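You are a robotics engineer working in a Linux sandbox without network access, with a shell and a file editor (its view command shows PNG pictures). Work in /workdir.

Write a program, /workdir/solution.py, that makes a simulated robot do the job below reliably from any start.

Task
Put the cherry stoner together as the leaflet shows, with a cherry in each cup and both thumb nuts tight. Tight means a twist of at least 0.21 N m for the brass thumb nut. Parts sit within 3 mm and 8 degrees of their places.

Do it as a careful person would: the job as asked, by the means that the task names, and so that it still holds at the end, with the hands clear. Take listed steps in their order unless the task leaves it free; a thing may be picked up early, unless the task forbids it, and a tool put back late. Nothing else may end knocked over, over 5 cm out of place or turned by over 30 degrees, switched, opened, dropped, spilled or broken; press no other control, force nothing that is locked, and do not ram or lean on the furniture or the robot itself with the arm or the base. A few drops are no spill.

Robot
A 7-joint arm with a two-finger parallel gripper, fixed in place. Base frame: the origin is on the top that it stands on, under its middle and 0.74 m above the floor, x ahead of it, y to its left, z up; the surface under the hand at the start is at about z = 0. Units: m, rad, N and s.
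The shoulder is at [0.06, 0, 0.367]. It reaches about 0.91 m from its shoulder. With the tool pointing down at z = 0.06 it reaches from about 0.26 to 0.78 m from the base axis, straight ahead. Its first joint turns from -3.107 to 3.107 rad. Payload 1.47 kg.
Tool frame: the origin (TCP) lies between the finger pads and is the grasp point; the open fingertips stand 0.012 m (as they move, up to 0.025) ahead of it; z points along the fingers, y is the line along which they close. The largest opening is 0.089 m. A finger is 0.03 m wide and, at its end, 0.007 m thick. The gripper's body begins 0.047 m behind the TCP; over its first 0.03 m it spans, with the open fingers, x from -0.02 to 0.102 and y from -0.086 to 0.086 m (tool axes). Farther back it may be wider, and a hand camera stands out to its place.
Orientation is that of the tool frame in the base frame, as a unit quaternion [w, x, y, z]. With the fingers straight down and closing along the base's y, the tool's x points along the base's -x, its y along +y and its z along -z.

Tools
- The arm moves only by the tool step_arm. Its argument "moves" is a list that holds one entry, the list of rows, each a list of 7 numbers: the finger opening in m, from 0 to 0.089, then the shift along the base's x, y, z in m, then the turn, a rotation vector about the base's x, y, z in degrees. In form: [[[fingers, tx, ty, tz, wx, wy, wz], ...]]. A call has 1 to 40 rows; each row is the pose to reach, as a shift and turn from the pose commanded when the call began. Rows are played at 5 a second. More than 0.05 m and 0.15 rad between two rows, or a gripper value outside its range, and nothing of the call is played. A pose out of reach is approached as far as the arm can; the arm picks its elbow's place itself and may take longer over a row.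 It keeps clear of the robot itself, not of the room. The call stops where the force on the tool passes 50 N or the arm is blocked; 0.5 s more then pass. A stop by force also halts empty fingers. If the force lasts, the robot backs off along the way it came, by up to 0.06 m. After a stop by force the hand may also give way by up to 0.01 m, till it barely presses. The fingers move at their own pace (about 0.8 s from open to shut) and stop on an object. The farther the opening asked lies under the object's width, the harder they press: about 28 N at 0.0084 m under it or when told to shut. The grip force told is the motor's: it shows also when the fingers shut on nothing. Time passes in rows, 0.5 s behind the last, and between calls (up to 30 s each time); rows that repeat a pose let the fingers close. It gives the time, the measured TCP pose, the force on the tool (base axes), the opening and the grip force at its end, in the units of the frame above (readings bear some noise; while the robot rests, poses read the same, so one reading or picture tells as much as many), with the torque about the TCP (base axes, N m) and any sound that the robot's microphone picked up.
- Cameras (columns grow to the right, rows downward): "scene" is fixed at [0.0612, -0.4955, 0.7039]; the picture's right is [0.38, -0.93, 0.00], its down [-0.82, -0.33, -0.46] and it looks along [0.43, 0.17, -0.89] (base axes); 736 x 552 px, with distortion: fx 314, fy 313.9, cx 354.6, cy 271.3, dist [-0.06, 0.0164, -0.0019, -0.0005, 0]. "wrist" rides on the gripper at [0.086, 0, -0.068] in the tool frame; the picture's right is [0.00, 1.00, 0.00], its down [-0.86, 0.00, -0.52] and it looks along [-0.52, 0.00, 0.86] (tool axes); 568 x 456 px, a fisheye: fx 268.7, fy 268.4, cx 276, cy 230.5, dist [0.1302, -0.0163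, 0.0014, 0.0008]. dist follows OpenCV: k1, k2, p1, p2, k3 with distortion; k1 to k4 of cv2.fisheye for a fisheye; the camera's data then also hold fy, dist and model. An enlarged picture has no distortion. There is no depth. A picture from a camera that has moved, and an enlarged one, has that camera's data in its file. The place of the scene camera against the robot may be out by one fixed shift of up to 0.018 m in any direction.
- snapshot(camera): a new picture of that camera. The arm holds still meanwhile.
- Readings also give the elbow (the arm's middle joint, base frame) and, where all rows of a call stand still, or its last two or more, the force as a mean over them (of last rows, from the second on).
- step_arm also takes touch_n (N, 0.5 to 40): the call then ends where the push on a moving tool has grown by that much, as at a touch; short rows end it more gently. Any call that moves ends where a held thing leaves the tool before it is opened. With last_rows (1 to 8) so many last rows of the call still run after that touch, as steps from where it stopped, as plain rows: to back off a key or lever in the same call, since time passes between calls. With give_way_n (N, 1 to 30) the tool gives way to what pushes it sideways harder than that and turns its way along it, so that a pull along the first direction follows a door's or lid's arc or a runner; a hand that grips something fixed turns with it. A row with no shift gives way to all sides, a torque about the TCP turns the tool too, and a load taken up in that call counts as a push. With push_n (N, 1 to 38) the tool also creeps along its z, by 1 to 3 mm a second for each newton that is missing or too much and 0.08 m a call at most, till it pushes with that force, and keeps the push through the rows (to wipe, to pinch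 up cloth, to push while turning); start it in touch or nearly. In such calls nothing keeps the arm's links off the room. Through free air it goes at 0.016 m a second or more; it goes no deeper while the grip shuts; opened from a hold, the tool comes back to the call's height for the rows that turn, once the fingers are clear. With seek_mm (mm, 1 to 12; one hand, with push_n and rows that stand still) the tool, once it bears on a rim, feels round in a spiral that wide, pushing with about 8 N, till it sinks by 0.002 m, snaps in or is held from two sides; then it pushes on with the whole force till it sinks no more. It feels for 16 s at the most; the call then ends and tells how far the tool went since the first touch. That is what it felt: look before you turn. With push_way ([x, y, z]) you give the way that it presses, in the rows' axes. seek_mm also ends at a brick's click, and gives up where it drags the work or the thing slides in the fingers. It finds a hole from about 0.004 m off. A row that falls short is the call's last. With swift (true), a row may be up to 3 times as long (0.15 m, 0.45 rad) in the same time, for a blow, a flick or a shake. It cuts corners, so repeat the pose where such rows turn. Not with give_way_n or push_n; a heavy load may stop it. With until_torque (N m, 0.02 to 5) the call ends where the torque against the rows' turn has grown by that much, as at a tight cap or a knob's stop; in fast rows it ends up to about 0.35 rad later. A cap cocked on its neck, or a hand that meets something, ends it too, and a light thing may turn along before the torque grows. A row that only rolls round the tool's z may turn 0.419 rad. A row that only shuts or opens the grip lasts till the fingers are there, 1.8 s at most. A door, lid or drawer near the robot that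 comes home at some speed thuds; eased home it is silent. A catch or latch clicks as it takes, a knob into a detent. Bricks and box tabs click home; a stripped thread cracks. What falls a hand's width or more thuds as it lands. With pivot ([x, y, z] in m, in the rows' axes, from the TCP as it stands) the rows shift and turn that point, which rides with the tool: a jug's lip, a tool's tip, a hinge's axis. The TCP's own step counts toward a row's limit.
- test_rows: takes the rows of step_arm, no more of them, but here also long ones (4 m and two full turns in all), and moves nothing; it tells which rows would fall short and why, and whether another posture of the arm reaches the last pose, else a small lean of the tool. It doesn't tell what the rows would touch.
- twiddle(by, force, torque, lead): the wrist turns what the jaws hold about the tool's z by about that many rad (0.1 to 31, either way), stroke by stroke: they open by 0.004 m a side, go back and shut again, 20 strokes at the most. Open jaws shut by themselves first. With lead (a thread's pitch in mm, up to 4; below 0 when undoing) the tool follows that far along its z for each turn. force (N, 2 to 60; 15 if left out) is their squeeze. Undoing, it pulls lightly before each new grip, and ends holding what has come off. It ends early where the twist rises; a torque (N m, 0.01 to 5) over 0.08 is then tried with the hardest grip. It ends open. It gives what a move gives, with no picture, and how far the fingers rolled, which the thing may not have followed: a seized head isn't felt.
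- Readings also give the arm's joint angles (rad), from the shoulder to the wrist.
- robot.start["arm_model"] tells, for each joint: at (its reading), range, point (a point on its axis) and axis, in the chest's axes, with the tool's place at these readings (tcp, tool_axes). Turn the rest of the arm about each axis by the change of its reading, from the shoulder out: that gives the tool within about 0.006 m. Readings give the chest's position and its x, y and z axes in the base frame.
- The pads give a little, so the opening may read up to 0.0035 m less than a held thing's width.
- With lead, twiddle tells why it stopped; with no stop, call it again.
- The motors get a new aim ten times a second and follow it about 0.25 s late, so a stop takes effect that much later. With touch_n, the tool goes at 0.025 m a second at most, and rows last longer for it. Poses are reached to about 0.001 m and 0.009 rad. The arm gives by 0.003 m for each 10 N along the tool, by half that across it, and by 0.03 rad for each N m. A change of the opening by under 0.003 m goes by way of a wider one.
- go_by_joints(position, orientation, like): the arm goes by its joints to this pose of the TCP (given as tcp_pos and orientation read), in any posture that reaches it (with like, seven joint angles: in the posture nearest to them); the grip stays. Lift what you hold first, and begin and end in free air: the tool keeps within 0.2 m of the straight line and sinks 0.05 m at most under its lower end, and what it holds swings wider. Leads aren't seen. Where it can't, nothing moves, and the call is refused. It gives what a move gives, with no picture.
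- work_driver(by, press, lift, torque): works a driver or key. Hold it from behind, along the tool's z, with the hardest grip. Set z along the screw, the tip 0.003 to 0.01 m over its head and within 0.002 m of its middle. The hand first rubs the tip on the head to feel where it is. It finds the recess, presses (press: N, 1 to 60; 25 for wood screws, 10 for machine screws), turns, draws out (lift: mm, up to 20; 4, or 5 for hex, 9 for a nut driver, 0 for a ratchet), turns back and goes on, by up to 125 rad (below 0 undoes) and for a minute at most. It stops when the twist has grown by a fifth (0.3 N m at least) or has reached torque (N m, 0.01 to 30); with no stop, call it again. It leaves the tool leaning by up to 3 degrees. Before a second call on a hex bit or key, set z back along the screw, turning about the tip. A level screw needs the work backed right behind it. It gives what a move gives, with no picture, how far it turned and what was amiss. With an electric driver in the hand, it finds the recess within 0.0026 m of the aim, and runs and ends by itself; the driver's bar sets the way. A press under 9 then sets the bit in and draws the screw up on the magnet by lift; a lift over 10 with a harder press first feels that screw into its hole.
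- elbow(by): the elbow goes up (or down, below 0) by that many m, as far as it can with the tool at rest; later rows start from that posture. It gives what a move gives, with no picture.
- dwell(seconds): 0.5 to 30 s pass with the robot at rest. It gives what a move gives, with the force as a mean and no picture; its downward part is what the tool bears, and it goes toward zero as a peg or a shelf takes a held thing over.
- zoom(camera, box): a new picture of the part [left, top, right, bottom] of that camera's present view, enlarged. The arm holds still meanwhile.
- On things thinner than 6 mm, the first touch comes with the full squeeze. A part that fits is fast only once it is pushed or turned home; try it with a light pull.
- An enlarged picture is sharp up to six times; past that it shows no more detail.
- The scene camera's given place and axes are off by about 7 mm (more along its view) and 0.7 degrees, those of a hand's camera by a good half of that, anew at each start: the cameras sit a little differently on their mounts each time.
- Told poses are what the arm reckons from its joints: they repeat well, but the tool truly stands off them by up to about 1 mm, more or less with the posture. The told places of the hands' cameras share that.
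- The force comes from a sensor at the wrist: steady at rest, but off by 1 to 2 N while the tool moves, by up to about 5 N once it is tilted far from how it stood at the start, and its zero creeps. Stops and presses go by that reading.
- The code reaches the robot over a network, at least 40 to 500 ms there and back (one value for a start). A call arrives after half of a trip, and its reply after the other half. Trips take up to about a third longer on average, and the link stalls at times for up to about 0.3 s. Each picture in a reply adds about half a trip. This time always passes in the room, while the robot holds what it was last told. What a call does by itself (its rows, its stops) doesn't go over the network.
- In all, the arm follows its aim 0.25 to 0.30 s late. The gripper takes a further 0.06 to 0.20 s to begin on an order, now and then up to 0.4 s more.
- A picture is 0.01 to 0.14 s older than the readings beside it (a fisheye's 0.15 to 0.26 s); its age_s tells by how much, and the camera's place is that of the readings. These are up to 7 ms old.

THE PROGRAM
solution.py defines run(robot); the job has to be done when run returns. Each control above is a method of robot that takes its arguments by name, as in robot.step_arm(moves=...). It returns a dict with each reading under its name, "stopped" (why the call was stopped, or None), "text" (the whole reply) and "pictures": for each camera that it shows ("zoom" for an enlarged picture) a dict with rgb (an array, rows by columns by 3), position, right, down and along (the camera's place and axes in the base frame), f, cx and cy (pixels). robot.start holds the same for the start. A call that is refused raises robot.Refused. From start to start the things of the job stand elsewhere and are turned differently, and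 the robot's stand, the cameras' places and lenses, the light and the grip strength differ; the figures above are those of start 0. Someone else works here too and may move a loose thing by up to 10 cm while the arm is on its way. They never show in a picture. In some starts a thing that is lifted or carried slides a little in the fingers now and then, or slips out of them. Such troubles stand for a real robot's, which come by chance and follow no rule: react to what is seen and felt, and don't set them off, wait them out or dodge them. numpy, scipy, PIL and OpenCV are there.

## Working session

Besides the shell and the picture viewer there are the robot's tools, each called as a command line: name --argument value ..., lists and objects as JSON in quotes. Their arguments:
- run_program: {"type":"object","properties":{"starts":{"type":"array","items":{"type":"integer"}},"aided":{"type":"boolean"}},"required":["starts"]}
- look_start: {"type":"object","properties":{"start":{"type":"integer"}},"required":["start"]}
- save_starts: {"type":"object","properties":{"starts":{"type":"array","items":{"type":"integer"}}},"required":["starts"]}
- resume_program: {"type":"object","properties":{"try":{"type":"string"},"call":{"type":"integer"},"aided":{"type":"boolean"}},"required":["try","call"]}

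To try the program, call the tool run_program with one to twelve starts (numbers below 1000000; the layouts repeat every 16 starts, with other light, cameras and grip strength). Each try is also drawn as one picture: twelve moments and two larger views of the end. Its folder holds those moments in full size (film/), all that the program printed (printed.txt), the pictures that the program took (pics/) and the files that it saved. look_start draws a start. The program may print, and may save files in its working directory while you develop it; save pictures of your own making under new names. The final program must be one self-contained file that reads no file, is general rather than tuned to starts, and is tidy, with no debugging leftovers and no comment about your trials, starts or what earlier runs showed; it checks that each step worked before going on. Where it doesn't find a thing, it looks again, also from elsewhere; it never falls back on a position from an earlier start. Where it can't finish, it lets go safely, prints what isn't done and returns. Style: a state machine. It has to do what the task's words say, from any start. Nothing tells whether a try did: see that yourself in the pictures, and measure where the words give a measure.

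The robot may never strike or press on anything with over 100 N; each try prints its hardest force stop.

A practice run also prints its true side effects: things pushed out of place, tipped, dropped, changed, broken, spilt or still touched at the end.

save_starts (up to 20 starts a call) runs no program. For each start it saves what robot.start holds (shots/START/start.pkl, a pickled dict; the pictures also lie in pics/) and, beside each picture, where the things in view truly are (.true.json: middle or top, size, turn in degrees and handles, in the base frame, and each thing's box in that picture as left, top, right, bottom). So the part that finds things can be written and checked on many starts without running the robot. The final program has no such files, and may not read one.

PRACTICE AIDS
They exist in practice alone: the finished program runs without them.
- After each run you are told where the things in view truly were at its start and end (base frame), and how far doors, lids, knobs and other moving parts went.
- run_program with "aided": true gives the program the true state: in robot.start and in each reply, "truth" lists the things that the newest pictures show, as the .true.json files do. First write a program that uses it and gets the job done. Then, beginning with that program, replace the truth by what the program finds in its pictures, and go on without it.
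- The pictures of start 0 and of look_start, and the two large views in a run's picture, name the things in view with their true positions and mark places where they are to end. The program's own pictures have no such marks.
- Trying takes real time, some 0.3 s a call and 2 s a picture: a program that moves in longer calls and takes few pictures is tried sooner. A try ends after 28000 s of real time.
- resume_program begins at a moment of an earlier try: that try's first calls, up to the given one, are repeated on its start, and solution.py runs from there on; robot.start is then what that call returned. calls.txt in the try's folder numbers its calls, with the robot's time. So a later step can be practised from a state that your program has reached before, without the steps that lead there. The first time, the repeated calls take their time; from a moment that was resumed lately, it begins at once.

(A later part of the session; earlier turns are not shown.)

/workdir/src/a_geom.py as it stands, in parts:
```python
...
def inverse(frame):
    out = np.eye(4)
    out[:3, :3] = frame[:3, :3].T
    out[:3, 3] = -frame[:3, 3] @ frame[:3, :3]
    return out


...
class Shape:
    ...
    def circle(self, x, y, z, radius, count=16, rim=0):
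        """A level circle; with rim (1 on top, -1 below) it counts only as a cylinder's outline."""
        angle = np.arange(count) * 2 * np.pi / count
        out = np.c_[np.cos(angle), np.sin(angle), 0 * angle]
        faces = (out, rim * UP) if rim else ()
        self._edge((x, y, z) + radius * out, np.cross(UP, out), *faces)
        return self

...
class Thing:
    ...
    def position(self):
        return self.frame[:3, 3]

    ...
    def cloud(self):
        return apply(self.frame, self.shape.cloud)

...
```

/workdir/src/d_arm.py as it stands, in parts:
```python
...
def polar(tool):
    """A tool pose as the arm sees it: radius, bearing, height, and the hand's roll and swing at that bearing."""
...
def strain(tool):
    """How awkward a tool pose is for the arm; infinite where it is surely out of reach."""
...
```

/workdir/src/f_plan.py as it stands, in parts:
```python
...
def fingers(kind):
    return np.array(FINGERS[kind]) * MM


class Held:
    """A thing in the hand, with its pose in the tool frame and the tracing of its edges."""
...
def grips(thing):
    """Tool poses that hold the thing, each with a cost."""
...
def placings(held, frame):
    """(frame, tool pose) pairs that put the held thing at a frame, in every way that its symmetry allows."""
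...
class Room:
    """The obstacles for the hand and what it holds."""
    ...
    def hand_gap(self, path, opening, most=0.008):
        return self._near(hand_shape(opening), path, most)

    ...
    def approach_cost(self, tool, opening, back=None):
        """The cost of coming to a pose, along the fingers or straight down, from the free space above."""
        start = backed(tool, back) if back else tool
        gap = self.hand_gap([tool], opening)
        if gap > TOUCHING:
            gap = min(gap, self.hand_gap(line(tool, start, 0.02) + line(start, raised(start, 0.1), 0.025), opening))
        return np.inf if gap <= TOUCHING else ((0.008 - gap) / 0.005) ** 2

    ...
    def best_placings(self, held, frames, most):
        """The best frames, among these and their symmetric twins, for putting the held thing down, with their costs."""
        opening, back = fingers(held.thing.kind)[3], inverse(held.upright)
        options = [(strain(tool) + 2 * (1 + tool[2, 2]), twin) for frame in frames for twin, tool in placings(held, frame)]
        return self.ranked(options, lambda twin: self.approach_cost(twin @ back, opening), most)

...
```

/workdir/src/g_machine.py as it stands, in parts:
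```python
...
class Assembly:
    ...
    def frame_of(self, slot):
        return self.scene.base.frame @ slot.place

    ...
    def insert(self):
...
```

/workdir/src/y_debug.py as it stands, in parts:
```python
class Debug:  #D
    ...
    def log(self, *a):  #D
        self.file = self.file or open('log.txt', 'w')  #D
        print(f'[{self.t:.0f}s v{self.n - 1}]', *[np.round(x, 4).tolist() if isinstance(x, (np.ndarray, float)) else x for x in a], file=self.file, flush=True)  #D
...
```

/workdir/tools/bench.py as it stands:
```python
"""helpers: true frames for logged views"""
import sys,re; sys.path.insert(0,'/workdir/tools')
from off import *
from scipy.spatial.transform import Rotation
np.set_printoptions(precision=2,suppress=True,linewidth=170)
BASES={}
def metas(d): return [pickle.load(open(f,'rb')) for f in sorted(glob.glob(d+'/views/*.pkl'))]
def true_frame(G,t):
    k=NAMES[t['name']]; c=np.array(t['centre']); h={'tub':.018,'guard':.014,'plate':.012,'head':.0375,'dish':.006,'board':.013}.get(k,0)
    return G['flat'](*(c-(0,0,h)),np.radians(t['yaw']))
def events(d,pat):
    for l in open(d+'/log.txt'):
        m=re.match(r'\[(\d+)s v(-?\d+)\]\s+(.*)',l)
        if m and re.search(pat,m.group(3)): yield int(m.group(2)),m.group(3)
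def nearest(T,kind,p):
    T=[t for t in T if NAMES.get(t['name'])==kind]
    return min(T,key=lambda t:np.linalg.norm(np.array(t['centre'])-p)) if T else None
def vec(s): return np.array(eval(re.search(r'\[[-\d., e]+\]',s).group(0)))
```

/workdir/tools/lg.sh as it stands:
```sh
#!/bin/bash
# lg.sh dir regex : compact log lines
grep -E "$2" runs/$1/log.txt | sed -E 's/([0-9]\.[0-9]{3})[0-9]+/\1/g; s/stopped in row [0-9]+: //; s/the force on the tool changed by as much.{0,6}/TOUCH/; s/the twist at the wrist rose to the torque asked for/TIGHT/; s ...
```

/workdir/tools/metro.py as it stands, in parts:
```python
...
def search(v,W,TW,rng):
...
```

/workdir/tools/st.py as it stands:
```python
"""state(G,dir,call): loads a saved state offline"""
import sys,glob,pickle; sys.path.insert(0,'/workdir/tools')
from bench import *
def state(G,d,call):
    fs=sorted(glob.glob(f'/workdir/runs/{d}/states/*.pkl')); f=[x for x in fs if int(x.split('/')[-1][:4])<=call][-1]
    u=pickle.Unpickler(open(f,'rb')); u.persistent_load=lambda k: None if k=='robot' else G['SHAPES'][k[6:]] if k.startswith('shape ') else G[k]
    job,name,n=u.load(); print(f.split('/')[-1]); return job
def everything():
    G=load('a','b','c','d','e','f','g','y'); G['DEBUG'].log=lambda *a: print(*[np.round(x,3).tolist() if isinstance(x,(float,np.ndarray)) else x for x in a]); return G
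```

run_program --starts '[49,56,62]' --aided true

```text
start 49: the program ran to its end; ended at 680 s after 279 calls; force stops 0; side effects: none; picture: runs/022_start49/film.png
truly, at the start (base frame, m): white stone tub middle [0.552, 0.302, 0.018], turned -69.0 degrees; white cup plate middle [0.621, 0.082, 0.012], turned 33.0 degrees; ripe cherry middle [0.336, -0.068, 0.014], turned -135.0 degrees; ripe cherry middle [0.301, -0.105, 0.014], turned -68.0 degrees; ripe cherry middle [0.266, -0.14, 0.014], turned -1.0 degrees; ripe cherry middle [0.302, -0.029, 0.014], turned 66.0 degrees; ripe cherry middle [0.264, -0.065, 0.014], turned 133.0 degrees; ripe cherry middle [0.227, -0.103, 0.014], turned -160.0 degrees; clear splash guard middle [0.786, 0.2, 0.014], turned -128.0 degrees; red punch head middle [0.442, -0.087, 0.038], turned -139.0 degrees; coil spring middle [0.464, -0.177, 0.025], turned 170.0 degrees; coil spring middle [0.469, 0.012, 0.007], turned -137.0 degrees; brass thumb nut middle [0.412, -0.277, 0.008], turned -61.0 degrees; brass thumb nut middle [0.255, 0.017, 0.008], turned -146.0 degrees; peg board middle [0.338, -0.228, 0.013], turned -135.0 degrees; cherry glaze bottle middle [0.166, -0.244, 0.064], turned -127.0 degrees
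truly, at the end (base frame, m): white stone tub middle [0.552, 0.302, 0.018], turned -69.0 degrees; white cup plate middle [0.621, 0.082, 0.012], turned 33.0 degrees; ripe cherry middle [0.336, -0.066, 0.014], turned -134.0 degrees; ripe cherry middle [0.302, -0.103, 0.014], turned -65.0 degrees; ripe cherry middle [0.266, -0.14, 0.014], turned -1.0 degrees; ripe cherry middle [0.302, -0.029, 0.014], turned 68.0 degrees; ripe cherry middle [0.264, -0.064, 0.014], turned 132.0 degrees; ripe cherry middle [0.227, -0.103, 0.014], turned -158.0 degrees; clear splash guard middle [0.786, 0.2, 0.014], turned -128.0 degrees; red punch head middle [0.442, -0.087, 0.038], turned -139.0 degrees; coil spring middle [0.464, -0.177, 0.025], turned 170.0 degrees; coil spring middle [0.469, 0.012, 0.007], turned -137.0 degrees; brass thumb nut middle [0.373, 0.054, 0.135], turned -161.0 degrees; brass thumb nut middle [0.255, 0.017, 0.008], turned -146.0 degrees; shallow cherry dish middle [0.282, -0.084, 0.006], turned -135.0 degrees; peg board middle [0.338, -0.228, 0.013], turned -135.0 degrees

start 56: the program crashed; ended at 219 s after 121 calls; force stops 0; side effects: none; picture: runs/022_start56/film.png
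truly, at the start (base frame, m): white stone tub middle [0.725, -0.11, 0.018], turned -55.0 degrees; white cup plate middle [0.629, -0.385, 0.012], turned 7.0 degrees; ripe cherry middle [0.244, -0.211, 0.014], turned 153.0 degrees; ripe cherry middle [0.198, -0.19, 0.014], turned -140.0 degrees; ripe cherry middle [0.154, -0.167, 0.014], turned -73.0 degrees; ripe cherry middle [0.27, -0.167, 0.014], turned -6.0 degrees; ripe cherry middle [0.224, -0.142, 0.014], turned 61.0 degrees; ripe cherry middle [0.177, -0.118, 0.014], turned 128.0 degrees; clear splash guard middle [0.815, -0.36, 0.014], turned -70.0 degrees; red punch head middle [0.383, -0.355, 0.038], turned 154.0 degrees; coil spring middle [0.206, -0.472, 0.025], turned 3.0 degrees; coil spring middle [0.245, -0.503, 0.025], turned -67.0 degrees; brass thumb nut middle [0.154, -0.415, 0.01], turned 124.0 degrees; brass thumb nut middle [0.064, -0.412, 0.008], turned -155.0 degrees; shallow cherry dish middle [0.211, -0.166, 0.006], turned 153.0 degrees
truly, at the end (base frame, m): white stone tub middle [0.725, -0.11, 0.018], turned -55.0 degrees; white cup plate middle [0.629, -0.385, 0.012], turned 7.0 degrees; ripe cherry middle [0.244, -0.211, 0.014], turned 154.0 degrees; ripe cherry middle [0.198, -0.19, 0.014], turned -138.0 degrees; ripe cherry middle [0.154, -0.167, 0.014], turned -74.0 degrees; ripe cherry middle [0.269, -0.167, 0.014], turned -6.0 degrees; ripe cherry middle [0.224, -0.142, 0.014], turned 61.0 degrees; ripe cherry middle [0.177, -0.118, 0.014], turned 128.0 degrees; clear splash guard middle [0.815, -0.36, 0.014], turned -70.0 degrees; red punch head middle [0.383, -0.355, 0.038], turned 154.0 degrees; coil spring middle [0.206, -0.472, 0.025], turned 3.0 degrees; coil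 spring middle [0.245, -0.503, 0.025], turned -67.0 degrees; brass thumb nut middle [0.154, -0.415, 0.01], turned 124.0 degrees; brass thumb nut middle [0.064, -0.412, 0.008], turned -155.0 degrees; shallow cherry dish middle [0.211, -0.166, 0.006], turned 153.0 degrees; cherry glaze bottle middle [0.045, -0.29, 0.064], turned -172.0 degrees
Traceback (most recent call last):
  File "solution.py", line 1799, in run
    S.move_to(backed(g, 0.06)); arm.feel_to(g, 4); arm.steady_at(g); out = [width(c)]
                                                   ~~~~~~~~~~~~~^^^
  File "solution.py", line 815, in steady_at
    self.travel(line(self.tool, goal, 0.015))
    ~~~~~~~~~~~^^^^^^^^^^^^^^^^^^^^^^^^^^^^^^
  File "solution.py", line 808, in travel
    raise Setback(f"a move was stopped: {self.stopped}")
<run_path>.Setback: a move was stopped: stopped in row 1: the arm was blocked (arm near the robot's body); the commanded pose is now the measured one

start 62: the program ran to its end; ended at 649 s after 286 calls; force stops 0; side effects: none; picture: runs/022_start62/film.png
truly, at the start (base frame, m): white stone tub middle [0.719, -0.228, 0.018], turned -132.0 degrees; white cup plate middle [0.542, -0.39, 0.012], turned -172.0 degrees; ripe cherry middle [0.226, -0.296, 0.014], turned 173.0 degrees; ripe cherry middle [0.175, -0.291, 0.014], turned -120.0 degrees; ripe cherry middle [0.126, -0.285, 0.014], turned -53.0 degrees; ripe cherry middle [0.235, -0.244, 0.014], turned 14.0 degrees; ripe cherry middle [0.183, -0.237, 0.014], turned 81.0 degrees; ripe cherry middle [0.131, -0.231, 0.014], turned 148.0 degrees; clear splash guard middle [0.751, -0.403, 0.014], turned -111.0 degrees; red punch head middle [0.31, -0.375, 0.038], turned 180.0 degrees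; coil spring middle [0.385, -0.231, 0.035], turned 113.0 degrees; coil spring middle [0.319, -0.29, 0.025], turned -160.0 degrees; brass thumb nut middle [0.29, -0.448, 0.008], turned -149.0 degrees; brass thumb nut middle [0.251, -0.159, 0.008], turned -136.0 degrees; stoner leaflet middle [0.44, -0.579, 0.133], turned 180.0 degrees
truly, at the end (base frame, m): white stone tub middle [0.719, -0.228, 0.018], turned -132.0 degrees; white cup plate middle [0.542, -0.39, 0.012], turned -172.0 degrees; ripe cherry middle [0.226, -0.295, 0.014], turned 174.0 degrees; ripe cherry middle [0.174, -0.293, 0.014], turned -119.0 degrees; ripe cherry middle [0.126, -0.285, 0.014], turned -53.0 degrees; ripe cherry middle [0.234, -0.244, 0.014], turned 14.0 degrees; ripe cherry middle [0.183, -0.236, 0.014], turned 82.0 degrees; ripe cherry middle [0.132, -0.231, 0.014], turned 147.0 degrees; clear splash guard middle [0.751, -0.403, 0.014], turned -111.0 degrees; red punch head middle [0.31, -0.375, 0.038], turned 180.0 degrees; coil spring middle [0.385, -0.231, 0.035], turned 113.0 degrees; coil spring middle [0.319, -0.29, 0.025], turned -160.0 degrees; brass thumb nut middle [0.528, -0.225, 0.135], turned 99.0 degrees; brass thumb nut middle [0.251, -0.159, 0.008], turned -136.0 degrees; stoner leaflet middle [0.44, -0.584, 0.133], turned -179.0 degrees; shallow cherry dish middle [0.178, -0.264, 0.006], turned 173.0 degrees
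```

```bash
cd /workdir; for s in 49 56 62; do cut -d' ' -f3- runs/022_start$s/log.txt | cut -c1-330 | sed 's/stopped in row/row/'; done; tail -4 runs/022_start56/trace.txt | cut -c1-250
```

```text
air 31.0:30.8/0.0N/2.7s 21.0:20.8/0.0N/6.6s 31.0:30.8/0.1N/1.7s 21.0:20.8/0.0N/7.2s 31.0:30.8/0.1N/1.7s 22.4:22.0/0.0N/1.7s 21.6:22.0/0.1N/1.5s 20.8:20.8/0.0N/1.6s 31.0:30.8/0.1N/1.9s 20.8:20.8/0.2N/1.4s 31.0:30.8/0.1N/1.7s 20.3:20.0/0.0N/1.6s
plan 0 24.3 20.3:22.8/5.2N/2.2s 25.5 20.3:22.8/5.1N/2.5s 24.7 20.3:22.8/5.2N/2.5s 25.0 20.3:22.8/5.3N/2.5s 25.1
plan 1 23.6 21.0:22.0/3.8N/7.2s 23.6 21.0:22.4/2.4N/7.4s! 23.5 21.0:21.6/1.7N/8.3s! 22.9 21.0:21.6/1.2N/7.8s! 22.7
plan 2 22.5 21.0:22.0/4.7N/7.4s 21.2 21.0:22.0/4.7N/7.2s 21.8 21.0:22.0/2.7N/7.9s 22.0 21.0:21.6/0.6N/7.8s! 21.3
plan 3 24.1 25.6:26.0/0.0N/3.0s 22.4:22.8/0.0N/1.5s 21.6:22.4/0.4N/2.1s 24.8 25.6:25.2/0.0N/2.2s 22.4:22.4/0.5N/1.5s 21.6:22.4/0.8N/1.5s 24.5 25.6:25.2/0.1N/2.2s 22.4:22.4/0.1N/1.4s 21.6:22.4/0.3N/1.5s 24.6 25.6:25.6/0.0N/2.9s 22.4:22.8/0.1N/1.5s 21.6:22.0/1.1N/2.0s 24.5
plan 4 22.0 22.4:22.4/0.2N/2.4s 31.0:31.2/0.0N/1.7s 21.4:22.0/0.9N/1.7s 22.2 22.4:22.4/0.1N/2.2s 31.0:30.4/0.1N/2.0s 21.4:22.0/0.7N/1.9s 22.0 22.4:22.0/0.5N/2.2s 31.0:31.2/0.1N/1.7s 21.4:22.0/1.1N/1.8s 21.8 22.4:22.4/0.1N/2.2s 31.0:30.4/0.0N/1.8s 21.4:22.0/0.9N/1.9s 21.8
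plan 5 25.7 26.5:26.8/0.1N/2.3s 23.4:24.0/0.0N/1.4s 20.3:21.2/1.8N/2.7s! 24.7 26.5:26.8/0.1N/2.3s 23.4:23.6/0.1N/1.6s 20.3:20.8/0.9N/2.3s! 24.0 26.5:26.4/0.1N/2.3s 23.4:23.6/0.0N/1.4s 20.3:20.8/0.3N/1.5s 24.1 26.5:26.8/0.2N/2.3s 23.4:23.6/0.1N/1.5s 20.3:20.8/0.1N/1.5s 24.0
on post [0.3733, 0.0548, 0.1684] 0.0291 27.6
twiddle 18.5 False 0.1646 [(14.0, 0.14)]
twiddle 15.708 False 0.1614 [(-166.0, 0.137)]
twiddle 5.411 True 0.1597 [(-152.0, 0.135)]
t: 539.2
0.0545, 0.1597]
0.785, -0.62, -0.004]
-0.4, -0.3]
[0.76, -0.42, -0.34]
0.12, 0.01]


[-0.061, -0.162, 0.248, 2.772, 0.075, 0.543, 1.456]
0.013, 0.6639]
[0.0, 0.0001, 0.3671]
[[1.0, 0.0, 0.0], [0.0, 1.0, 0.0], [0.0, 0.0, 1.0]]
shut 0.0296 28.5 [0.05, 0.09, 0.04] [(-16.0, 0.136)]
twist 0.6 0.1: T 0.04 then 0.02 roll 22.9  nut [(-50.0, 0.136)]
twist 0.6 0.1: T 0.04 then 0.03 roll -11.5  nut [(-84.0, 0.136)]
twist 0.6 0.1: T 0.03 then 0.02 roll -45.6  nut [(-119.0, 0.135)]
twist 0.6 0.1: T 0.1 then 0.07 roll -80.2  nut [(-147.0, 0.135)]
twist 0.3 1.0: T 0.26 then 0.24 roll -97.0  nut [(-161.0, 0.135)]
[0.09, 0.09, 0.01] [(-161.0, 0.135)]
twist -0.3 0.1: T 0.23 then 0.23 roll -96.4 row 2: the torque grew by the amount as nut [(-161.0, 0.135)]
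twist -0.3 0.1: T 0.15 then 0.19 roll -95.6 row 3: the torque grew by the amount as nut [(-161.0, 0.135)]
twist -0.3 0.1: T 0.11 then 0.14 roll -95.1 row 2: the torque grew by the amount as nut [(-160.0, 0.135)]
twist -0.3 0.1: T 0.14 then 0.14 roll -94.3 row 2: the torque grew by the amount as nut [(-160.0, 0.135)]
twiddle (1.466, True) [(-169.0, 0.135)] 638.2
twiddle (0.017, True) [(-169.0, 0.135)] 652.4
shut 0.0296 28.3 [0.01, 0.12, -0.18] [(-160.0, 0.135)]
twist 0.3 0.1: T -0.23 then -0.2 roll -4.4 row 4: the torque grew by the amount as nut [(-160.0, 0.135)]
twist 0.3 0.1: T -0.21 then -0.18 roll -4.8 row 3: the torque grew by the amount as nut [(-160.0, 0.135)]
twist 0.3 0.1: T -0.19 then -0.17 roll -5.4 row 2: the torque grew by the amount as nut [(-161.0, 0.135)]
twist 0.3 0.1: T -0.18 then -0.17 roll -6.0 row 2: the torque grew by the amount as nut [(-161.0, 0.135)]
air 31.0:30.8/0.1N/2.3s 21.0:20.7/0.1N/5.9s 31.0:30.8/0.0N/1.5s 21.0:21.3/0.1N/6.7s 31.0:31.3/0.2N/1.5s 22.4:21.9/0.1N/1.5s 21.6:21.9/0.1N/1.3s 20.8:21.3/0.0N/1.5s 31.0:31.3/0.0N/1.5s 20.8:21.3/0.1N/1.1s 31.0:31.3/0.1N/1.6s 20.3:20.4/0.1N/1.5s
plan 0 26.0 20.3:22.8/4.0N/2.0s 26.5 20.3:22.8/4.5N/1.7s 26.5 20.3:22.8/4.9N/1.7s 26.3 20.3:22.8/4.3N/1.7s 26.5
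plan 1 25.4 21.0:21.9/1.7N/7.1s 25.3 21.0:22.4/1.1N/11.9s 25.4 21.0:21.9/1.4N/6.5s 25.3 21.0:21.9/1.1N/7.1s 25.5
plan 2 24.6 21.0:21.9/1.5N/6.8s 24.4 21.0:21.6/1.9N/7.2s! 24.1 21.0:20.4/20.2N/6.8s 24.1 21.0:21.9/0.8N/6.5s 24.1
plan 3 23.7 25.6:25.7/0.0N/1.7s 22.4:22.8/0.1N/1.3s 21.6:22.4/0.8N/1.9s 23.3 25.6:26.0/0.0N/2.4s 22.4:22.4/0.5N/1.3s 21.6:22.4/0.5N/1.3s 23.7 25.6:25.2/0.0N/1.7s 22.4:22.4/0.1N/1.4s 21.6:22.4/0.3N/1.3s 23.3 25.6:25.2/0.1N/1.7s 22.4:22.4/0.2N/1.3s 21.6:22.4/0.5N/1.3s 24.1
air 31.0:30.9/0.2N/2.3s 21.0:21.3/0.1N/6.1s 31.0:30.3/0.1N/1.6s 21.0:21.3/0.1N/5.8s 31.0:31.2/0.1N/1.5s 22.4:21.9/0.0N/1.6s 21.6:21.9/0.1N/1.3s 20.8:21.3/0.0N/1.4s 31.0:31.2/0.0N/1.6s 20.8:21.3/0.0N/1.5s 31.0:31.2/0.1N/1.5s 20.3:20.4/0.0N/1.4s
plan 0 23.3 20.3:23.1/4.7N/1.9s 23.3 20.3:23.1/4.0N/1.9s 23.3 20.3:23.1/4.1N/1.7s 23.3 20.3:23.1/4.7N/1.7s 23.3
plan 1 22.1 21.0:20.7/0.0N/6.9s! 20.8 21.0:21.3/0.1N/7.4s 20.9 21.0:21.6/0.1N/6.8s 20.8 21.0:20.7/0.0N/7.5s 20.9
plan 2 21.4 21.0:21.9/1.2N/7.7s 21.5 21.0:21.9/0.2N/7.4s 21.3 21.0:21.9/1.3N/7.1s 21.4 21.0:21.6/1.5N/7.4s 21.8
plan 3 21.9 25.6:26.1/0.0N/1.7s 22.4:22.5/0.1N/1.8s 21.6:22.5/0.1N/1.2s 21.9 25.6:26.1/0.0N/1.7s 22.4:22.8/0.0N/1.3s 21.6:22.5/0.7N/1.3s 22.0 25.6:26.1/0.1N/1.7s 22.4:22.5/0.9N/1.3s 21.6:22.5/0.0N/1.2s 22.0 25.6:25.2/0.0N/1.9s 22.4:22.5/0.0N/1.3s 21.6:22.5/0.2N/1.2s 22.0
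plan 4 20.9 22.4:22.5/0.1N/2.3s 31.0:30.3/0.0N/1.5s 21.4:21.6/0.0N/1.4s 20.6 22.4:22.8/0.1N/1.7s 31.0:30.9/0.1N/1.5s 21.4:21.9/0.1N/1.5s 21.5 22.4:22.8/0.1N/1.7s 31.0:30.9/0.0N/1.4s 21.4:21.6/1.1N/1.5s 20.4 22.4:22.5/0.0N/1.7s 31.0:31.2/0.0N/1.5s 21.4:21.6/0.5N/1.5s 20.9
plan 5 23.0 26.5:26.4/0.1N/1.7s 23.4:23.7/0.2N/1.3s 20.3:22.8/5.4N/1.5s 23.3 26.5:26.7/0.0N/1.9s 23.4:23.7/0.0N/1.7s 20.3:22.8/5.0N/1.8s 23.2 26.5:26.7/0.1N/1.8s 23.4:24.0/0.1N/1.2s 20.3:22.8/4.2N/1.3s 23.2 26.5:26.7/0.0N/1.7s 23.4:23.7/0.4N/1.8s 20.3:22.8/5.5N/1.4s 23.3
on post [0.5281, -0.2249, 0.1676] 0.0297 22.2
twiddle 18.326 False 0.1643 [(-76.0, 0.14)]
twiddle 15.708 False 0.1625 [(109.0, 0.137)]
twiddle 5.428 True 0.1615 [(116.0, 0.135)]
t: 491.5
-0.2252, 0.1615]
-0.585, 0.811, -0.008]
0.3, 0.0]
[0.05, 0.31, 0.07]
0.0, 0.02]


[1.723, -0.737, -2.058, 1.993, -0.843, 0.932, 2.004]
-0.2059, 0.568]
[-0.0, 0.0, 0.3669]
[[1.0, 0.0, 0.0], [0.0, 1.0, 0.0], [0.0, 0.0, 1.0]]
shut 0.0297 23.1 [0.0, 0.02, 0.03] [(-111.0, 0.136)]
twist 0.6 0.1: T 0.03 then 0.03 roll 23.0  nut [(-145.0, 0.136)]
twist 0.6 0.1: T 0.02 then 0.02 roll -11.3  nut [(-179.0, 0.136)]
twist 0.6 0.1: T 0.04 then 0.04 roll -45.9  nut [(146.0, 0.136)]
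twist 0.6 0.1: T 0.04 then 0.03 roll -79.8 row 20: the torque grew by the amount a nut [(119.0, 0.135)]
twist 0.3 1.0: T 0.28 then 0.31 roll -96.3  nut [(105.0, 0.135)]
[-0.11, 0.06, 0.01] [(105.0, 0.135)]
twist -0.3 0.1: T 0.18 then 0.19 roll -94.9 row 3: the torque grew by the amount as nut [(105.0, 0.135)]
twist -0.3 0.1: T 0.11 then 0.1 roll -94.2 row 2: the torque grew by the amount as nut [(105.0, 0.135)]
twist -0.3 0.1: T 0.12 then 0.11 roll -93.7 row 2: the torque grew by the amount as nut [(105.0, 0.135)]
twist -0.3 0.1: T 0.07 then 0.08 roll -93.3 row 2: the torque grew by the amount as nut [(105.0, 0.135)]
twiddle (6.405, True) [(99.0, 0.135)] 606.0
twiddle (1.012, True) [(99.0, 0.135)] 622.8
shut 0.03 22.6 [-0.07, 0.03, 0.06] [(99.0, 0.135)]
twist 0.3 0.1: T -0.16 then -0.18 roll -10.4 row 8: the torque grew by the amount as nut [(99.0, 0.135)]
twist 0.3 0.1: T -0.11 then -0.13 roll -11.0 row 3: the torque grew by the amount as nut [(99.0, 0.135)]
twist 0.3 0.1: T -0.06 then -0.07 roll -11.5 row 2: the torque grew by the amount as nut [(99.0, 0.135)]
twist 0.3 0.1: T -0.06 then -0.07 roll -12.0 row 2: the torque grew by the amount as nut [(99.0, 0.135)]
118 step_arm 2 [31.0,0.6,-0.3,59.6,0.3,0.3,-0.1]  -> 214s [270.2,-166.7,91.2] F[-0.3,0.1,0.3] T[0.01,-0.04,-0.01] gap 30.4 0.0N  
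119 step_arm 13 [31.0,-46.2,24.7,0.7,0.1,0.2,-92.5]  -> 217s [223.9,-142.1,92.5] F[-0.2,0.0,0.4] T[0.0,-0.04,-0.01] gap 30.4 0.1N  
120 step_arm 18 [31.0,0.1,0.1,-60.6,-0.2,0.0,-0.2] {'touch_n': 4} -> 218s [223.5,-142.0,88.5] F[-0.4,0.1,0.2] T[0.0,-0.06,-0.02] gap 30.4 0.2N stopped in row 3: the arm was blocked (arm near the robot's body); the commanded pose is now the measured o
121 step_arm 4 [31.0,0.5,0.0,-56.6,-0.1,0.2,0.0]  -> 219s [223.5,-141.9,88.4] F[-0.4,0.1,0.4] T[0.0,-0.05,-0.01] gap 30.4 0.0N stopped in row 1: the arm was blocked (arm near the robot's body); the commanded pose is now the measured one 
```

```bash
cd /workdir
cat > /tmp/a.py <<'EOF'
import sys; sys.path.insert(0,'/workdir/tools')
from st import *
G=everything(); globals().update({k:v for k,v in G.items() if not k.startswith('__')})
for s in (56,62):
    M=metas(f'runs/021_start{s}'); print([(i,[(t['yaw'],t['centre'][2]) for t in m['truth'] if 'nut' in t['name'] and t['centre'][2]>.12]) for i,m in enumerate(M) if i>148 and i%2==0])
J=state(G,'021_start49',630); t=J.thing; S=J.scene; R=Room(S,without=[t]); goal=J.frame_of(J.slot); print(t.frame,goal[:3,3])
for x,c in grips(t):
    if x[2,2]>-.8:
        h=Held(t,inverse(x)@t.frame); P=placings(h,goal)
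        print(np.round(polar(x),2),round(strain(x),1),round(R.hand_gap([x],fingers('spring')[1])*1e3,1),R.approach_cost(x,fingers('spring')[0],.06),len(P),[round(c,1) for c,_ in R.best_placings(h,[goal],3)], max(round(R.hand_gap([tool],.024)*1e3,1) for _,tool in P) if P else '')
EOF
python /tmp/a.py; tools/lg.sh 021_start49 'unreach|grip \[' | sed -n 12,20p; grep -n test_rows runs/021_start49/trace.txt | sed -n 24,30p | cut -c1-330
```

```text
[(150, [(-115.0, 0.158)]), (152, [(67.0, 0.136)]), (154, [(67.0, 0.136)]), (156, [(67.0, 0.136)]), (158, [(67.0, 0.136), (-95.0, 0.158)]), (160, [(67.0, 0.136), (-148.0, 0.135)]), (162, [(67.0, 0.136), (-148.0, 0.135)]), (164, [(-114.0, 0.135), (-148.0, 0.135)]), (166, [(-114.0, 0.135), (-148.0, 0.135)]), (168, [(-114.0, 0.135), (-148.0, 0.135)]), (170, [(-114.0, 0.135), (-148.0, 0.135)]), (172, [(-114.0, 0.135), (-148.0, 0.135)]), (174, [(-114.0, 0.135), (-148.0, 0.135)])]
[(150, [(137.0, 0.136)]), (152, [(137.0, 0.136)]), (154, [(137.0, 0.136)]), (156, [(104.0, 0.159), (137.0, 0.136)]), (158, [(-49.0, 0.135), (138.0, 0.136)]), (160, [(-49.0, 0.135), (138.0, 0.136)]), (162, [(-45.0, 0.135), (-120.0, 0.135)]), (164, [(-45.0, 0.135), (-120.0, 0.135)]), (166, [(-63.0, 0.135), (-119.0, 0.135)]), (168, [(-63.0, 0.135), (-119.0, 0.135)]), (170, [(-63.0, 0.135), (-119.0, 0.135)]), (172, [(-63.0, 0.135), (-119.0, 0.135)])]
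0630_locate.pkl
[[ 0.    0.71 -0.71  0.28]
 [ 0.   -0.71 -0.71  0.21]
 [-1.    0.   -0.    0.01]
 [ 0.    0.    0.    1.  ]] [0.5  0.18 0.09]
[ 0.32  0.76  0.03 -3.12 -0.02  0.79] inf 8.0 0.0 24 [np.float64(0.6), np.float64(0.6), np.float64(0.7)] 8.0
[ 0.31  0.76  0.03  0.02  0.02 -0.79] 0.0 8.0 0.0 24 [np.float64(1.4), np.float64(1.4), np.float64(1.4)] 3.8
[ 0.32  0.76  0.03 -3.12 -0.02  0.96] inf 8.0 0.0 24 [np.float64(0.4), np.float64(0.4), np.float64(0.4)] 8.0
[ 0.3   0.76  0.03  0.02  0.02 -0.96] 0.0 -8.9 inf 24 [np.float64(1.1), np.float64(1.1), np.float64(1.1)] 4.0
[ 0.31  0.76  0.03 -3.12 -0.02  0.79] inf 8.0 0.0 24 [np.float64(0.6), np.float64(0.6), np.float64(0.7)] 8.0
[ 0.29  0.76  0.03  0.02  0.02 -0.79] 0.0 6.3 0.11399268300245152 24 [np.float64(0.6), np.float64(0.6), np.float64(0.7)] 8.0
[ 0.31  0.76  0.03 -3.12 -0.02  0.96] inf 8.0 0.0 24 [np.float64(0.4), np.float64(0.4), np.float64(0.4)] 8.0
[ 0.29  0.76  0.03  0.02  0.02 -0.96] 0.0 -10.0 inf 24 [np.float64(0.4), np.float64(0.4), np.float64(0.4)] 8.0
[ 0.29  0.76  0.03 -3.12 -0.02  0.79] inf 8.0 0.0 24 [np.float64(1.4), np.float64(1.4), np.float64(1.4)] 3.8
[ 0.28  0.76  0.03  0.02  0.02 -0.79] 0.0 0.6 inf 24 [np.float64(0.6), np.float64(0.6), np.float64(0.7)] 8.0
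[ 0.3   0.76  0.03 -3.12 -0.02  0.96] inf 8.0 0.0 24 [np.float64(1.1), np.float64(1.1), np.float64(1.1)] 4.0
[ 0.28  0.76  0.03  0.02  0.02 -0.96] 0.0 -14.1 inf 24 [np.float64(0.4), np.float64(0.4), np.float64(0.4)] 8.0
[862s v116] grip [0.436,-0.420,0.058,0.530,0.220,-0.376] gap 0.002 slot True
[935s v124] unreachable [0.295,0.755,0.030,0.037,0.029,-0.784]
[935s v124] unreachable [0.308,0.756,0.030,0.035,0.028,-0.784]
[935s v124] unreachable [0.282,0.753,0.030,0.038,0.030,-0.784]
[935s v124] grip [0.315,0.757,0.027,0.034,0.0,-0.0] gap 0.008 slot False
[980s v130] unreachable [0.299,0.762,0.030,0.025,0.020,-0.785]
[980s v130] unreachable [0.312,0.763,0.030,0.024,0.019,-0.785]
[980s v130] unreachable [0.286,0.761,0.030,0.026,0.021,-0.785]
[980s v130] grip [0.319,0.764,0.027,0.024,0.0,-0.0] gap 0.008 slot False
528:528 test_rows 24 [0.0,-350.3,-76.6,2.0,-0.2,-0.1,-7.4] 
560:560 test_rows 8 [7.5,78.7,71.3,-208.0,-3.0,-18.7,29.6] 
578:578 test_rows 19 [9.0,-90.4,234.7,20.4,-0.2,-0.1,-30.3] 
605:605 test_rows 8 [24.0,101.9,-43.2,-225.2,27.0,-27.8,1.6]  would fall short: row 3, 4, 5, 6, 7, 8 (row 3: the arm would meet the robot's body; short by 0.019 m and 0.07 rad; another posture of the arm reaches the last pose)
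606:606 test_rows 7 [24.0,111.0,-33.9,-225.2,27.0,-27.8,1.6]  would fall short: row 6, 7 (row 6: the arm would meet the robot's body; short by 0.031 m and 0.105 rad; another posture of the arm reaches the last pose)
607:607 test_rows 8 [24.0,92.8,-52.4,-225.2,27.0,-27.8,1.6]  would fall short: row 3, 4, 5, 6, 7, 8 (row 3: the arm would meet the robot's body; short by 0.026 m and 0.087 rad; no clear posture reaches the last pose from here; it does with the tool turned by [0.122, 0.14, 0.192] rad about the base axes)
608:608 test_rows 7 [24.0,115.8,-29.1,-228.8,-4.5,4.3,1.8] 
```

```bash
cd /workdir && cat > /tmp/a.py <<'EOF'
import sys; sys.path.insert(0,'/workdir/tools')
from st import *
G=everything(); globals().update({k:v for k,v in G.items() if not k.startswith('__')})
J=state(G,'021_start48',668); t=J.thing; S=J.scene; R=Room(S,without=[t]); cl=S.clutter
near=cl[np.linalg.norm(cl[:,:2]-t.position[:2],axis=1)<.12]; print(len(cl),len(near)); print((near*1e3).round()[::max(1,len(near)//25)].tolist())
for x,c in grips(t):
    if strain(x)<9:
        S.clutter=cl; a=R.hand_gap([x],.028); S.clutter=cl[:0]; print(np.round(polar(x),2),round(a*1e3,1),round(R.hand_gap([x],.028)*1e3,1))
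S.clutter=cl
im=np.zeros((900,900,3),np.uint8); px=lambda p:(int((p[0]+.3)*700),int((.45-p[1])*700))
for p in S.surface[np.abs(S.surface[:,2])<.012]: cv2.circle(im,px(p),1,(60,60,60),-1)
for o in S.fixed+S.loose+S.placed:
    for p in o.cloud[::2]: cv2.circle(im,px(p),0,(0,200,0),-1)
for p in cl[np.argsort(cl[:,2])]: cv2.circle(im,px(p),2,(255-int(p[2]*700),80,int(min(255,p[2]*1200))),-1)
cv2.imwrite('viz/a.png',im)
EOF
python /tmp/a.py; tools/lg.sh 021_start48 '> survey|cand tub' 120
```

```text
0668_recover.pkl
8342 179
[[-16.0, -456.0, 24.0], [0.0, -496.0, 24.0], [8.0, -504.0, 24.0], [8.0, -424.0, 24.0], [16.0, -496.0, 24.0], [16.0, -440.0, 32.0], [16.0, -400.0, 32.0], [32.0, -488.0, 24.0], [40.0, -488.0, 24.0], [48.0, -464.0, 24.0], [64.0, -464.0, 24.0], [80.0, -488.0, 24.0], [112.0, -584.0, 32.0], [128.0, -584.0, 32.0], [152.0, -464.0, 48.0], [160.0, -440.0, 24.0], [168.0, -432.0, 24.0], [176.0, -448.0, 40.0], [176.0, -424.0, 40.0], [176.0, -384.0, 32.0], [184.0, -448.0, 32.0], [184.0, -408.0, 32.0], [192.0, -456.0, 32.0], [192.0, -416.0, 24.0], [200.0, -424.0, 24.0], [216.0, -480.0, 24.0]]
[ 0.48 -1.48  0.03  0.05  0.   -0.  ] -11.1 8.0
[ 0.48 -1.48  0.03  0.05  0.02 -0.35] -10.9 8.0
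[ 0.48 -1.48  0.03  0.05 -0.02  0.35] -11.1 8.0
[ 0.48 -1.48  0.03  0.05  0.04 -0.78] -11.1 8.0
[ 0.47 -1.48  0.03  0.05  0.05 -0.96] -11.1 8.0
[ 0.47 -1.48  0.03  0.05  0.   -0.  ] -12.2 8.0
[ 0.47 -1.48  0.03  0.05  0.02 -0.35] -12.2 8.0
[ 0.47 -1.48  0.03  0.05 -0.02  0.35] -12.2 8.0
[ 0.46 -1.48  0.03  0.05  0.04 -0.78] -12.2 8.0
[ 0.46 -1.48  0.03  0.05  0.05 -0.96] -14.4 8.0
[ 0.46 -1.48  0.03  0.05  0.   -0.  ] -14.4 2.1
[ 0.46 -1.48  0.03  0.05  0.02 -0.35] -14.4 7.0
[ 0.46 -1.48  0.03  0.05 -0.02  0.35] -13.9 -0.8
[ 0.45 -1.48  0.03  0.05  0.04 -0.78] -11.2 5.4
[ 0.45 -1.48  0.03  0.05  0.05 -0.96] -8.8 3.1
[41s v8] > survey None False call 27
[94s v26] cand tub 0.999 0.303 [-0.056,-0.166,0.0] 0.0 True
[94s v26] cand tub 0.986 0.415 [0.637,-0.08,0.0] 0.0 True
[94s v26] cand tub 0.978 0.270 [0.259,-0.283,0.0] 0.0 True
[94s v26] cand tub 0.952 0.393 [-0.189,-0.511,0.0] 0.0 True
[94s v26] cand tub 0.919 0.746 [0.772,-0.411,-0.008] 0.005 False
[94s v26] cand tub 0.917 0.227 [0.47,-0.359,-0.0] 0.0 True
[94s v26] cand tub 0.912 0.401 [-0.083,-0.162,0.0] 0.0 True
[94s v26] cand tub 0.843 0.241 [0.275,-0.217,-0.0] 0.0 False
[94s v26] cand tub 0.832 0.253 [0.268,-0.293,0.0] 0.0 True
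[94s v26] cand tub 0.821 0.197 [0.234,-0.261,-0.0] 0.0 False
[126s v26] > survey None False call 82
[209s v54] cand tub 1.0 0.876 [0.625,-0.074,0.0] 0.0 True
```

View /workdir/viz/a.png

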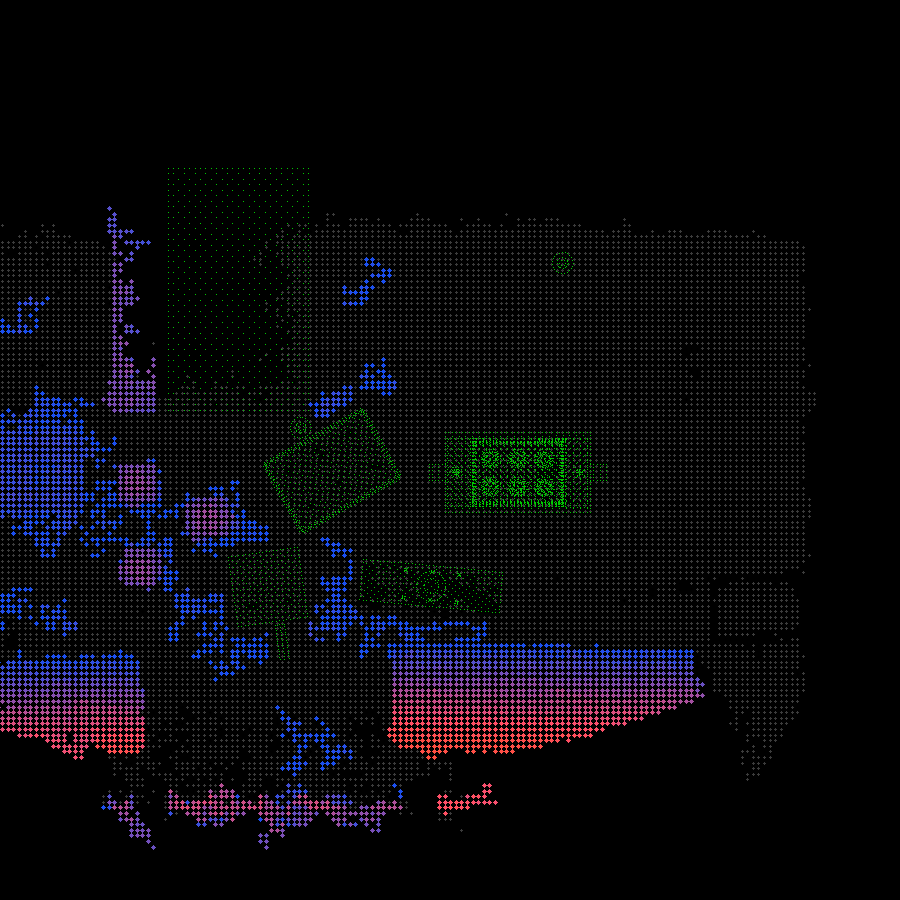

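```bash
cd /workdir && cat > tools/stats.py <<'EOF'
"""stats.py glob: share statistics of true and false fits"""
import sys,re,glob,collections,numpy as np
S=collections.defaultdict(list)
for d in sorted(glob.glob('runs/'+sys.argv[1])):
    kind=None;C=[]
    for l in open(d+'/log.txt'):
        w=l.split()[2:]; e=re.search(r'ERR(\[.*?\])',l); err=np.linalg.norm(eval(e.group(1))) if e else None
        if w[0]=='>': kind=w[2]
        elif w[0]=='fit' and err is not None: S[w[1],'fit',err<5].append(max(eval(re.search(r'\[[^\]]*\]',l[l.index('fit'):]).group(0))))
        elif w[0]=='confirm' and err is not None: S[kind,'confirm',err<5].append(float(w[1]))
        elif w[0]=='sits' and err is not None: S[w[1],'sits',err<5].append(max(float(w[4]),float(w[6])))
        elif w[0]=='cand': C.append((w[1],float(w[2]),float(w[3]),np.array(eval(re.search(r'\[[^\]]*\]',l[l.index('cand'):]).group(0))),w[-1]))
        elif w[0]=='found':
            p=np.array(eval(re.search(r'\[[^\]]*\]',l[l.index('found'):]).group(0)))
            for c in [c for c in C if c[0]==w[1] and np.allclose(c[3],p) and err is not None and err<12]: S[c[0],'merit',True].append(c[1]); S[c[0],'cand',True].append(c[2]); C=[x for x in C if x is not c]
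    for c in C:
        if c[4]=='True': S[c[0],'merit',False].append(c[1]); S[c[0],'cand',False].append(c[2]); S[c[0],'sum',False].append(c[1]+c[2])
for k in sorted({k[:2] for k in S}):
    T,F=np.sort(S[k+(True,)]),np.sort(S[k+(False,)])[::-1]
    print(*k,'true n',len(T),T[:4].round(2),'med',np.median(T).round(2) if len(T) else '','| false',len(F),F[:5].round(2))
EOF
python tools/stats.py '021*'
```

```text
board cand true n 0 [] med  | false 17 [0.98 0.98 0.97 0.97 0.93]
board fit true n 0 [] med  | false 1 [0.86]
board merit true n 0 [] med  | false 17 [1. 1. 1. 1. 1.]
board sum true n 0 [] med  | false 17 [1.98 1.98 1.88 1.72 1.69]
cherry cand true n 36 [0.43 0.44 0.46 0.47] med 0.68 | false 2 [0.57 0.43]
cherry confirm true n 108 [0.5  0.56 0.58 0.59] med 0.81 | false 0 []
cherry fit true n 36 [0.47 0.52 0.52 0.53] med 0.63 | false 0 []
cherry merit true n 36 [0.78 0.82 0.84 0.84] med 0.95 | false 2 [0.59 0.58]
cherry sits true n 36 [0.61 0.63 0.64 0.67] med 0.76 | false 0 []
cherry sum true n 0 [] med  | false 2 [1.15 1.02]
dish cand true n 0 [] med  | false 6 [1.   1.   0.96 0.92 0.84]
dish merit true n 0 [] med  | false 6 [1. 1. 1. 1. 1.]
dish sum true n 0 [] med  | false 6 [2.   2.   1.96 1.92 1.84]
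guard cand true n 6 [0.83 0.83 0.86 0.87] med 0.87 | false 0 []
guard confirm true n 30 [0.67 0.71 0.8  0.8 ] med 0.92 | false 0 []
guard fit true n 10 [0.65 0.66 0.67 0.71] med 0.73 | false 0 []
guard merit true n 6 [0.75 0.93 0.95 0.97] med 0.96 | false 0 []
guard sits true n 6 [0.74 0.74 0.75 0.8 ] med 0.77 | false 0 []
head cand true n 6 [0.79 0.82 0.89 0.92] med 0.91 | false 0 []
head confirm true n 9 [0.84 0.88 0.95 0.95] med 0.96 | false 0 []
head fit true n 4 [0.71 0.76 0.87 0.91] med 0.82 | false 0 []
head merit true n 6 [0.97 0.97 0.98 0.98] med 0.98 | false 0 []
head sits true n 5 [0.76 0.9  0.94 0.95] med 0.94 | false 0 []
nut cand true n 11 [0.63 0.71 0.77 0.81] med 0.84 | false 50 [0.61 0.57 0.57 0.56 0.55]
nut confirm true n 36 [0.6  0.68 0.74 0.76] med 0.92 | false 0 []
nut fit true n 8 [0.7 0.7 0.7 0.7] med 0.71 | false 30 [0.49 0.48 0.47 0.47 0.46]
nut merit true n 11 [0.54 0.83 0.84 0.86] med 0.98 | false 50 [0.66 0.61 0.59 0.58 0.58]
nut sits true n 15 [0.65 0.69 0.73 0.74] med 0.84 | false 0 []
nut sum true n 0 [] med  | false 50 [1.28 1.15 1.07 1.04 1.02]
plate cand true n 7 [0.64 0.7  0.73 0.79] med 0.79 | false 0 []
plate confirm true n 21 [0.53 0.58 0.59 0.67] med 0.89 | false 0 []
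plate fit true n 7 [0.61 0.68 0.69 0.71] med 0.71 | false 0 []
plate merit true n 7 [0.96 0.99 1.   1.  ] med 1.0 | false 0 []
plate sits true n 6 [0.7  0.77 0.79 0.8 ] med 0.8 | false 0 []
spring cand true n 26 [0.53 0.59 0.61 0.61] med 0.69 | false 1 [0.47]
spring confirm true n 74 [0.   0.53 0.59 0.7 ] med 0.83 | false 285 [1. 1. 1. 1. 1.]
spring fit true n 34 [0.43 0.46 0.51 0.52] med 0.61 | false 157 [0.83 0.83 0.81 0.81 0.81]
spring merit true n 26 [0.46 0.68 0.73 0.81] med 0.97 | false 1 [0.52]
spring sits true n 9 [0.78 0.84 0.89 0.89] med 0.93 | false 1 [0.41]
spring sum true n 0 [] med  | false 1 [0.99]
tub cand true n 8 [0.83 0.83 0.83 0.87] med 0.87 | false 8 [0.5  0.42 0.4  0.39 0.3 ]
tub confirm true n 18 [0.68 0.7  0.71 0.71] med 0.82 | false 0 []
tub fit true n 8 [0.55 0.55 0.59 0.7 ] med 0.72 | false 0 []
tub merit true n 8 [0.87 0.88 0.96 0.98] med 0.98 | false 8 [1.   0.99 0.98 0.95 0.92]
tub sits true n 6 [0.72 0.77 0.79 0.83] med 0.81 | false 0 []
tub sum true n 0 [] med  | false 8 [1.4  1.4  1.35 1.31 1.3 ]
```

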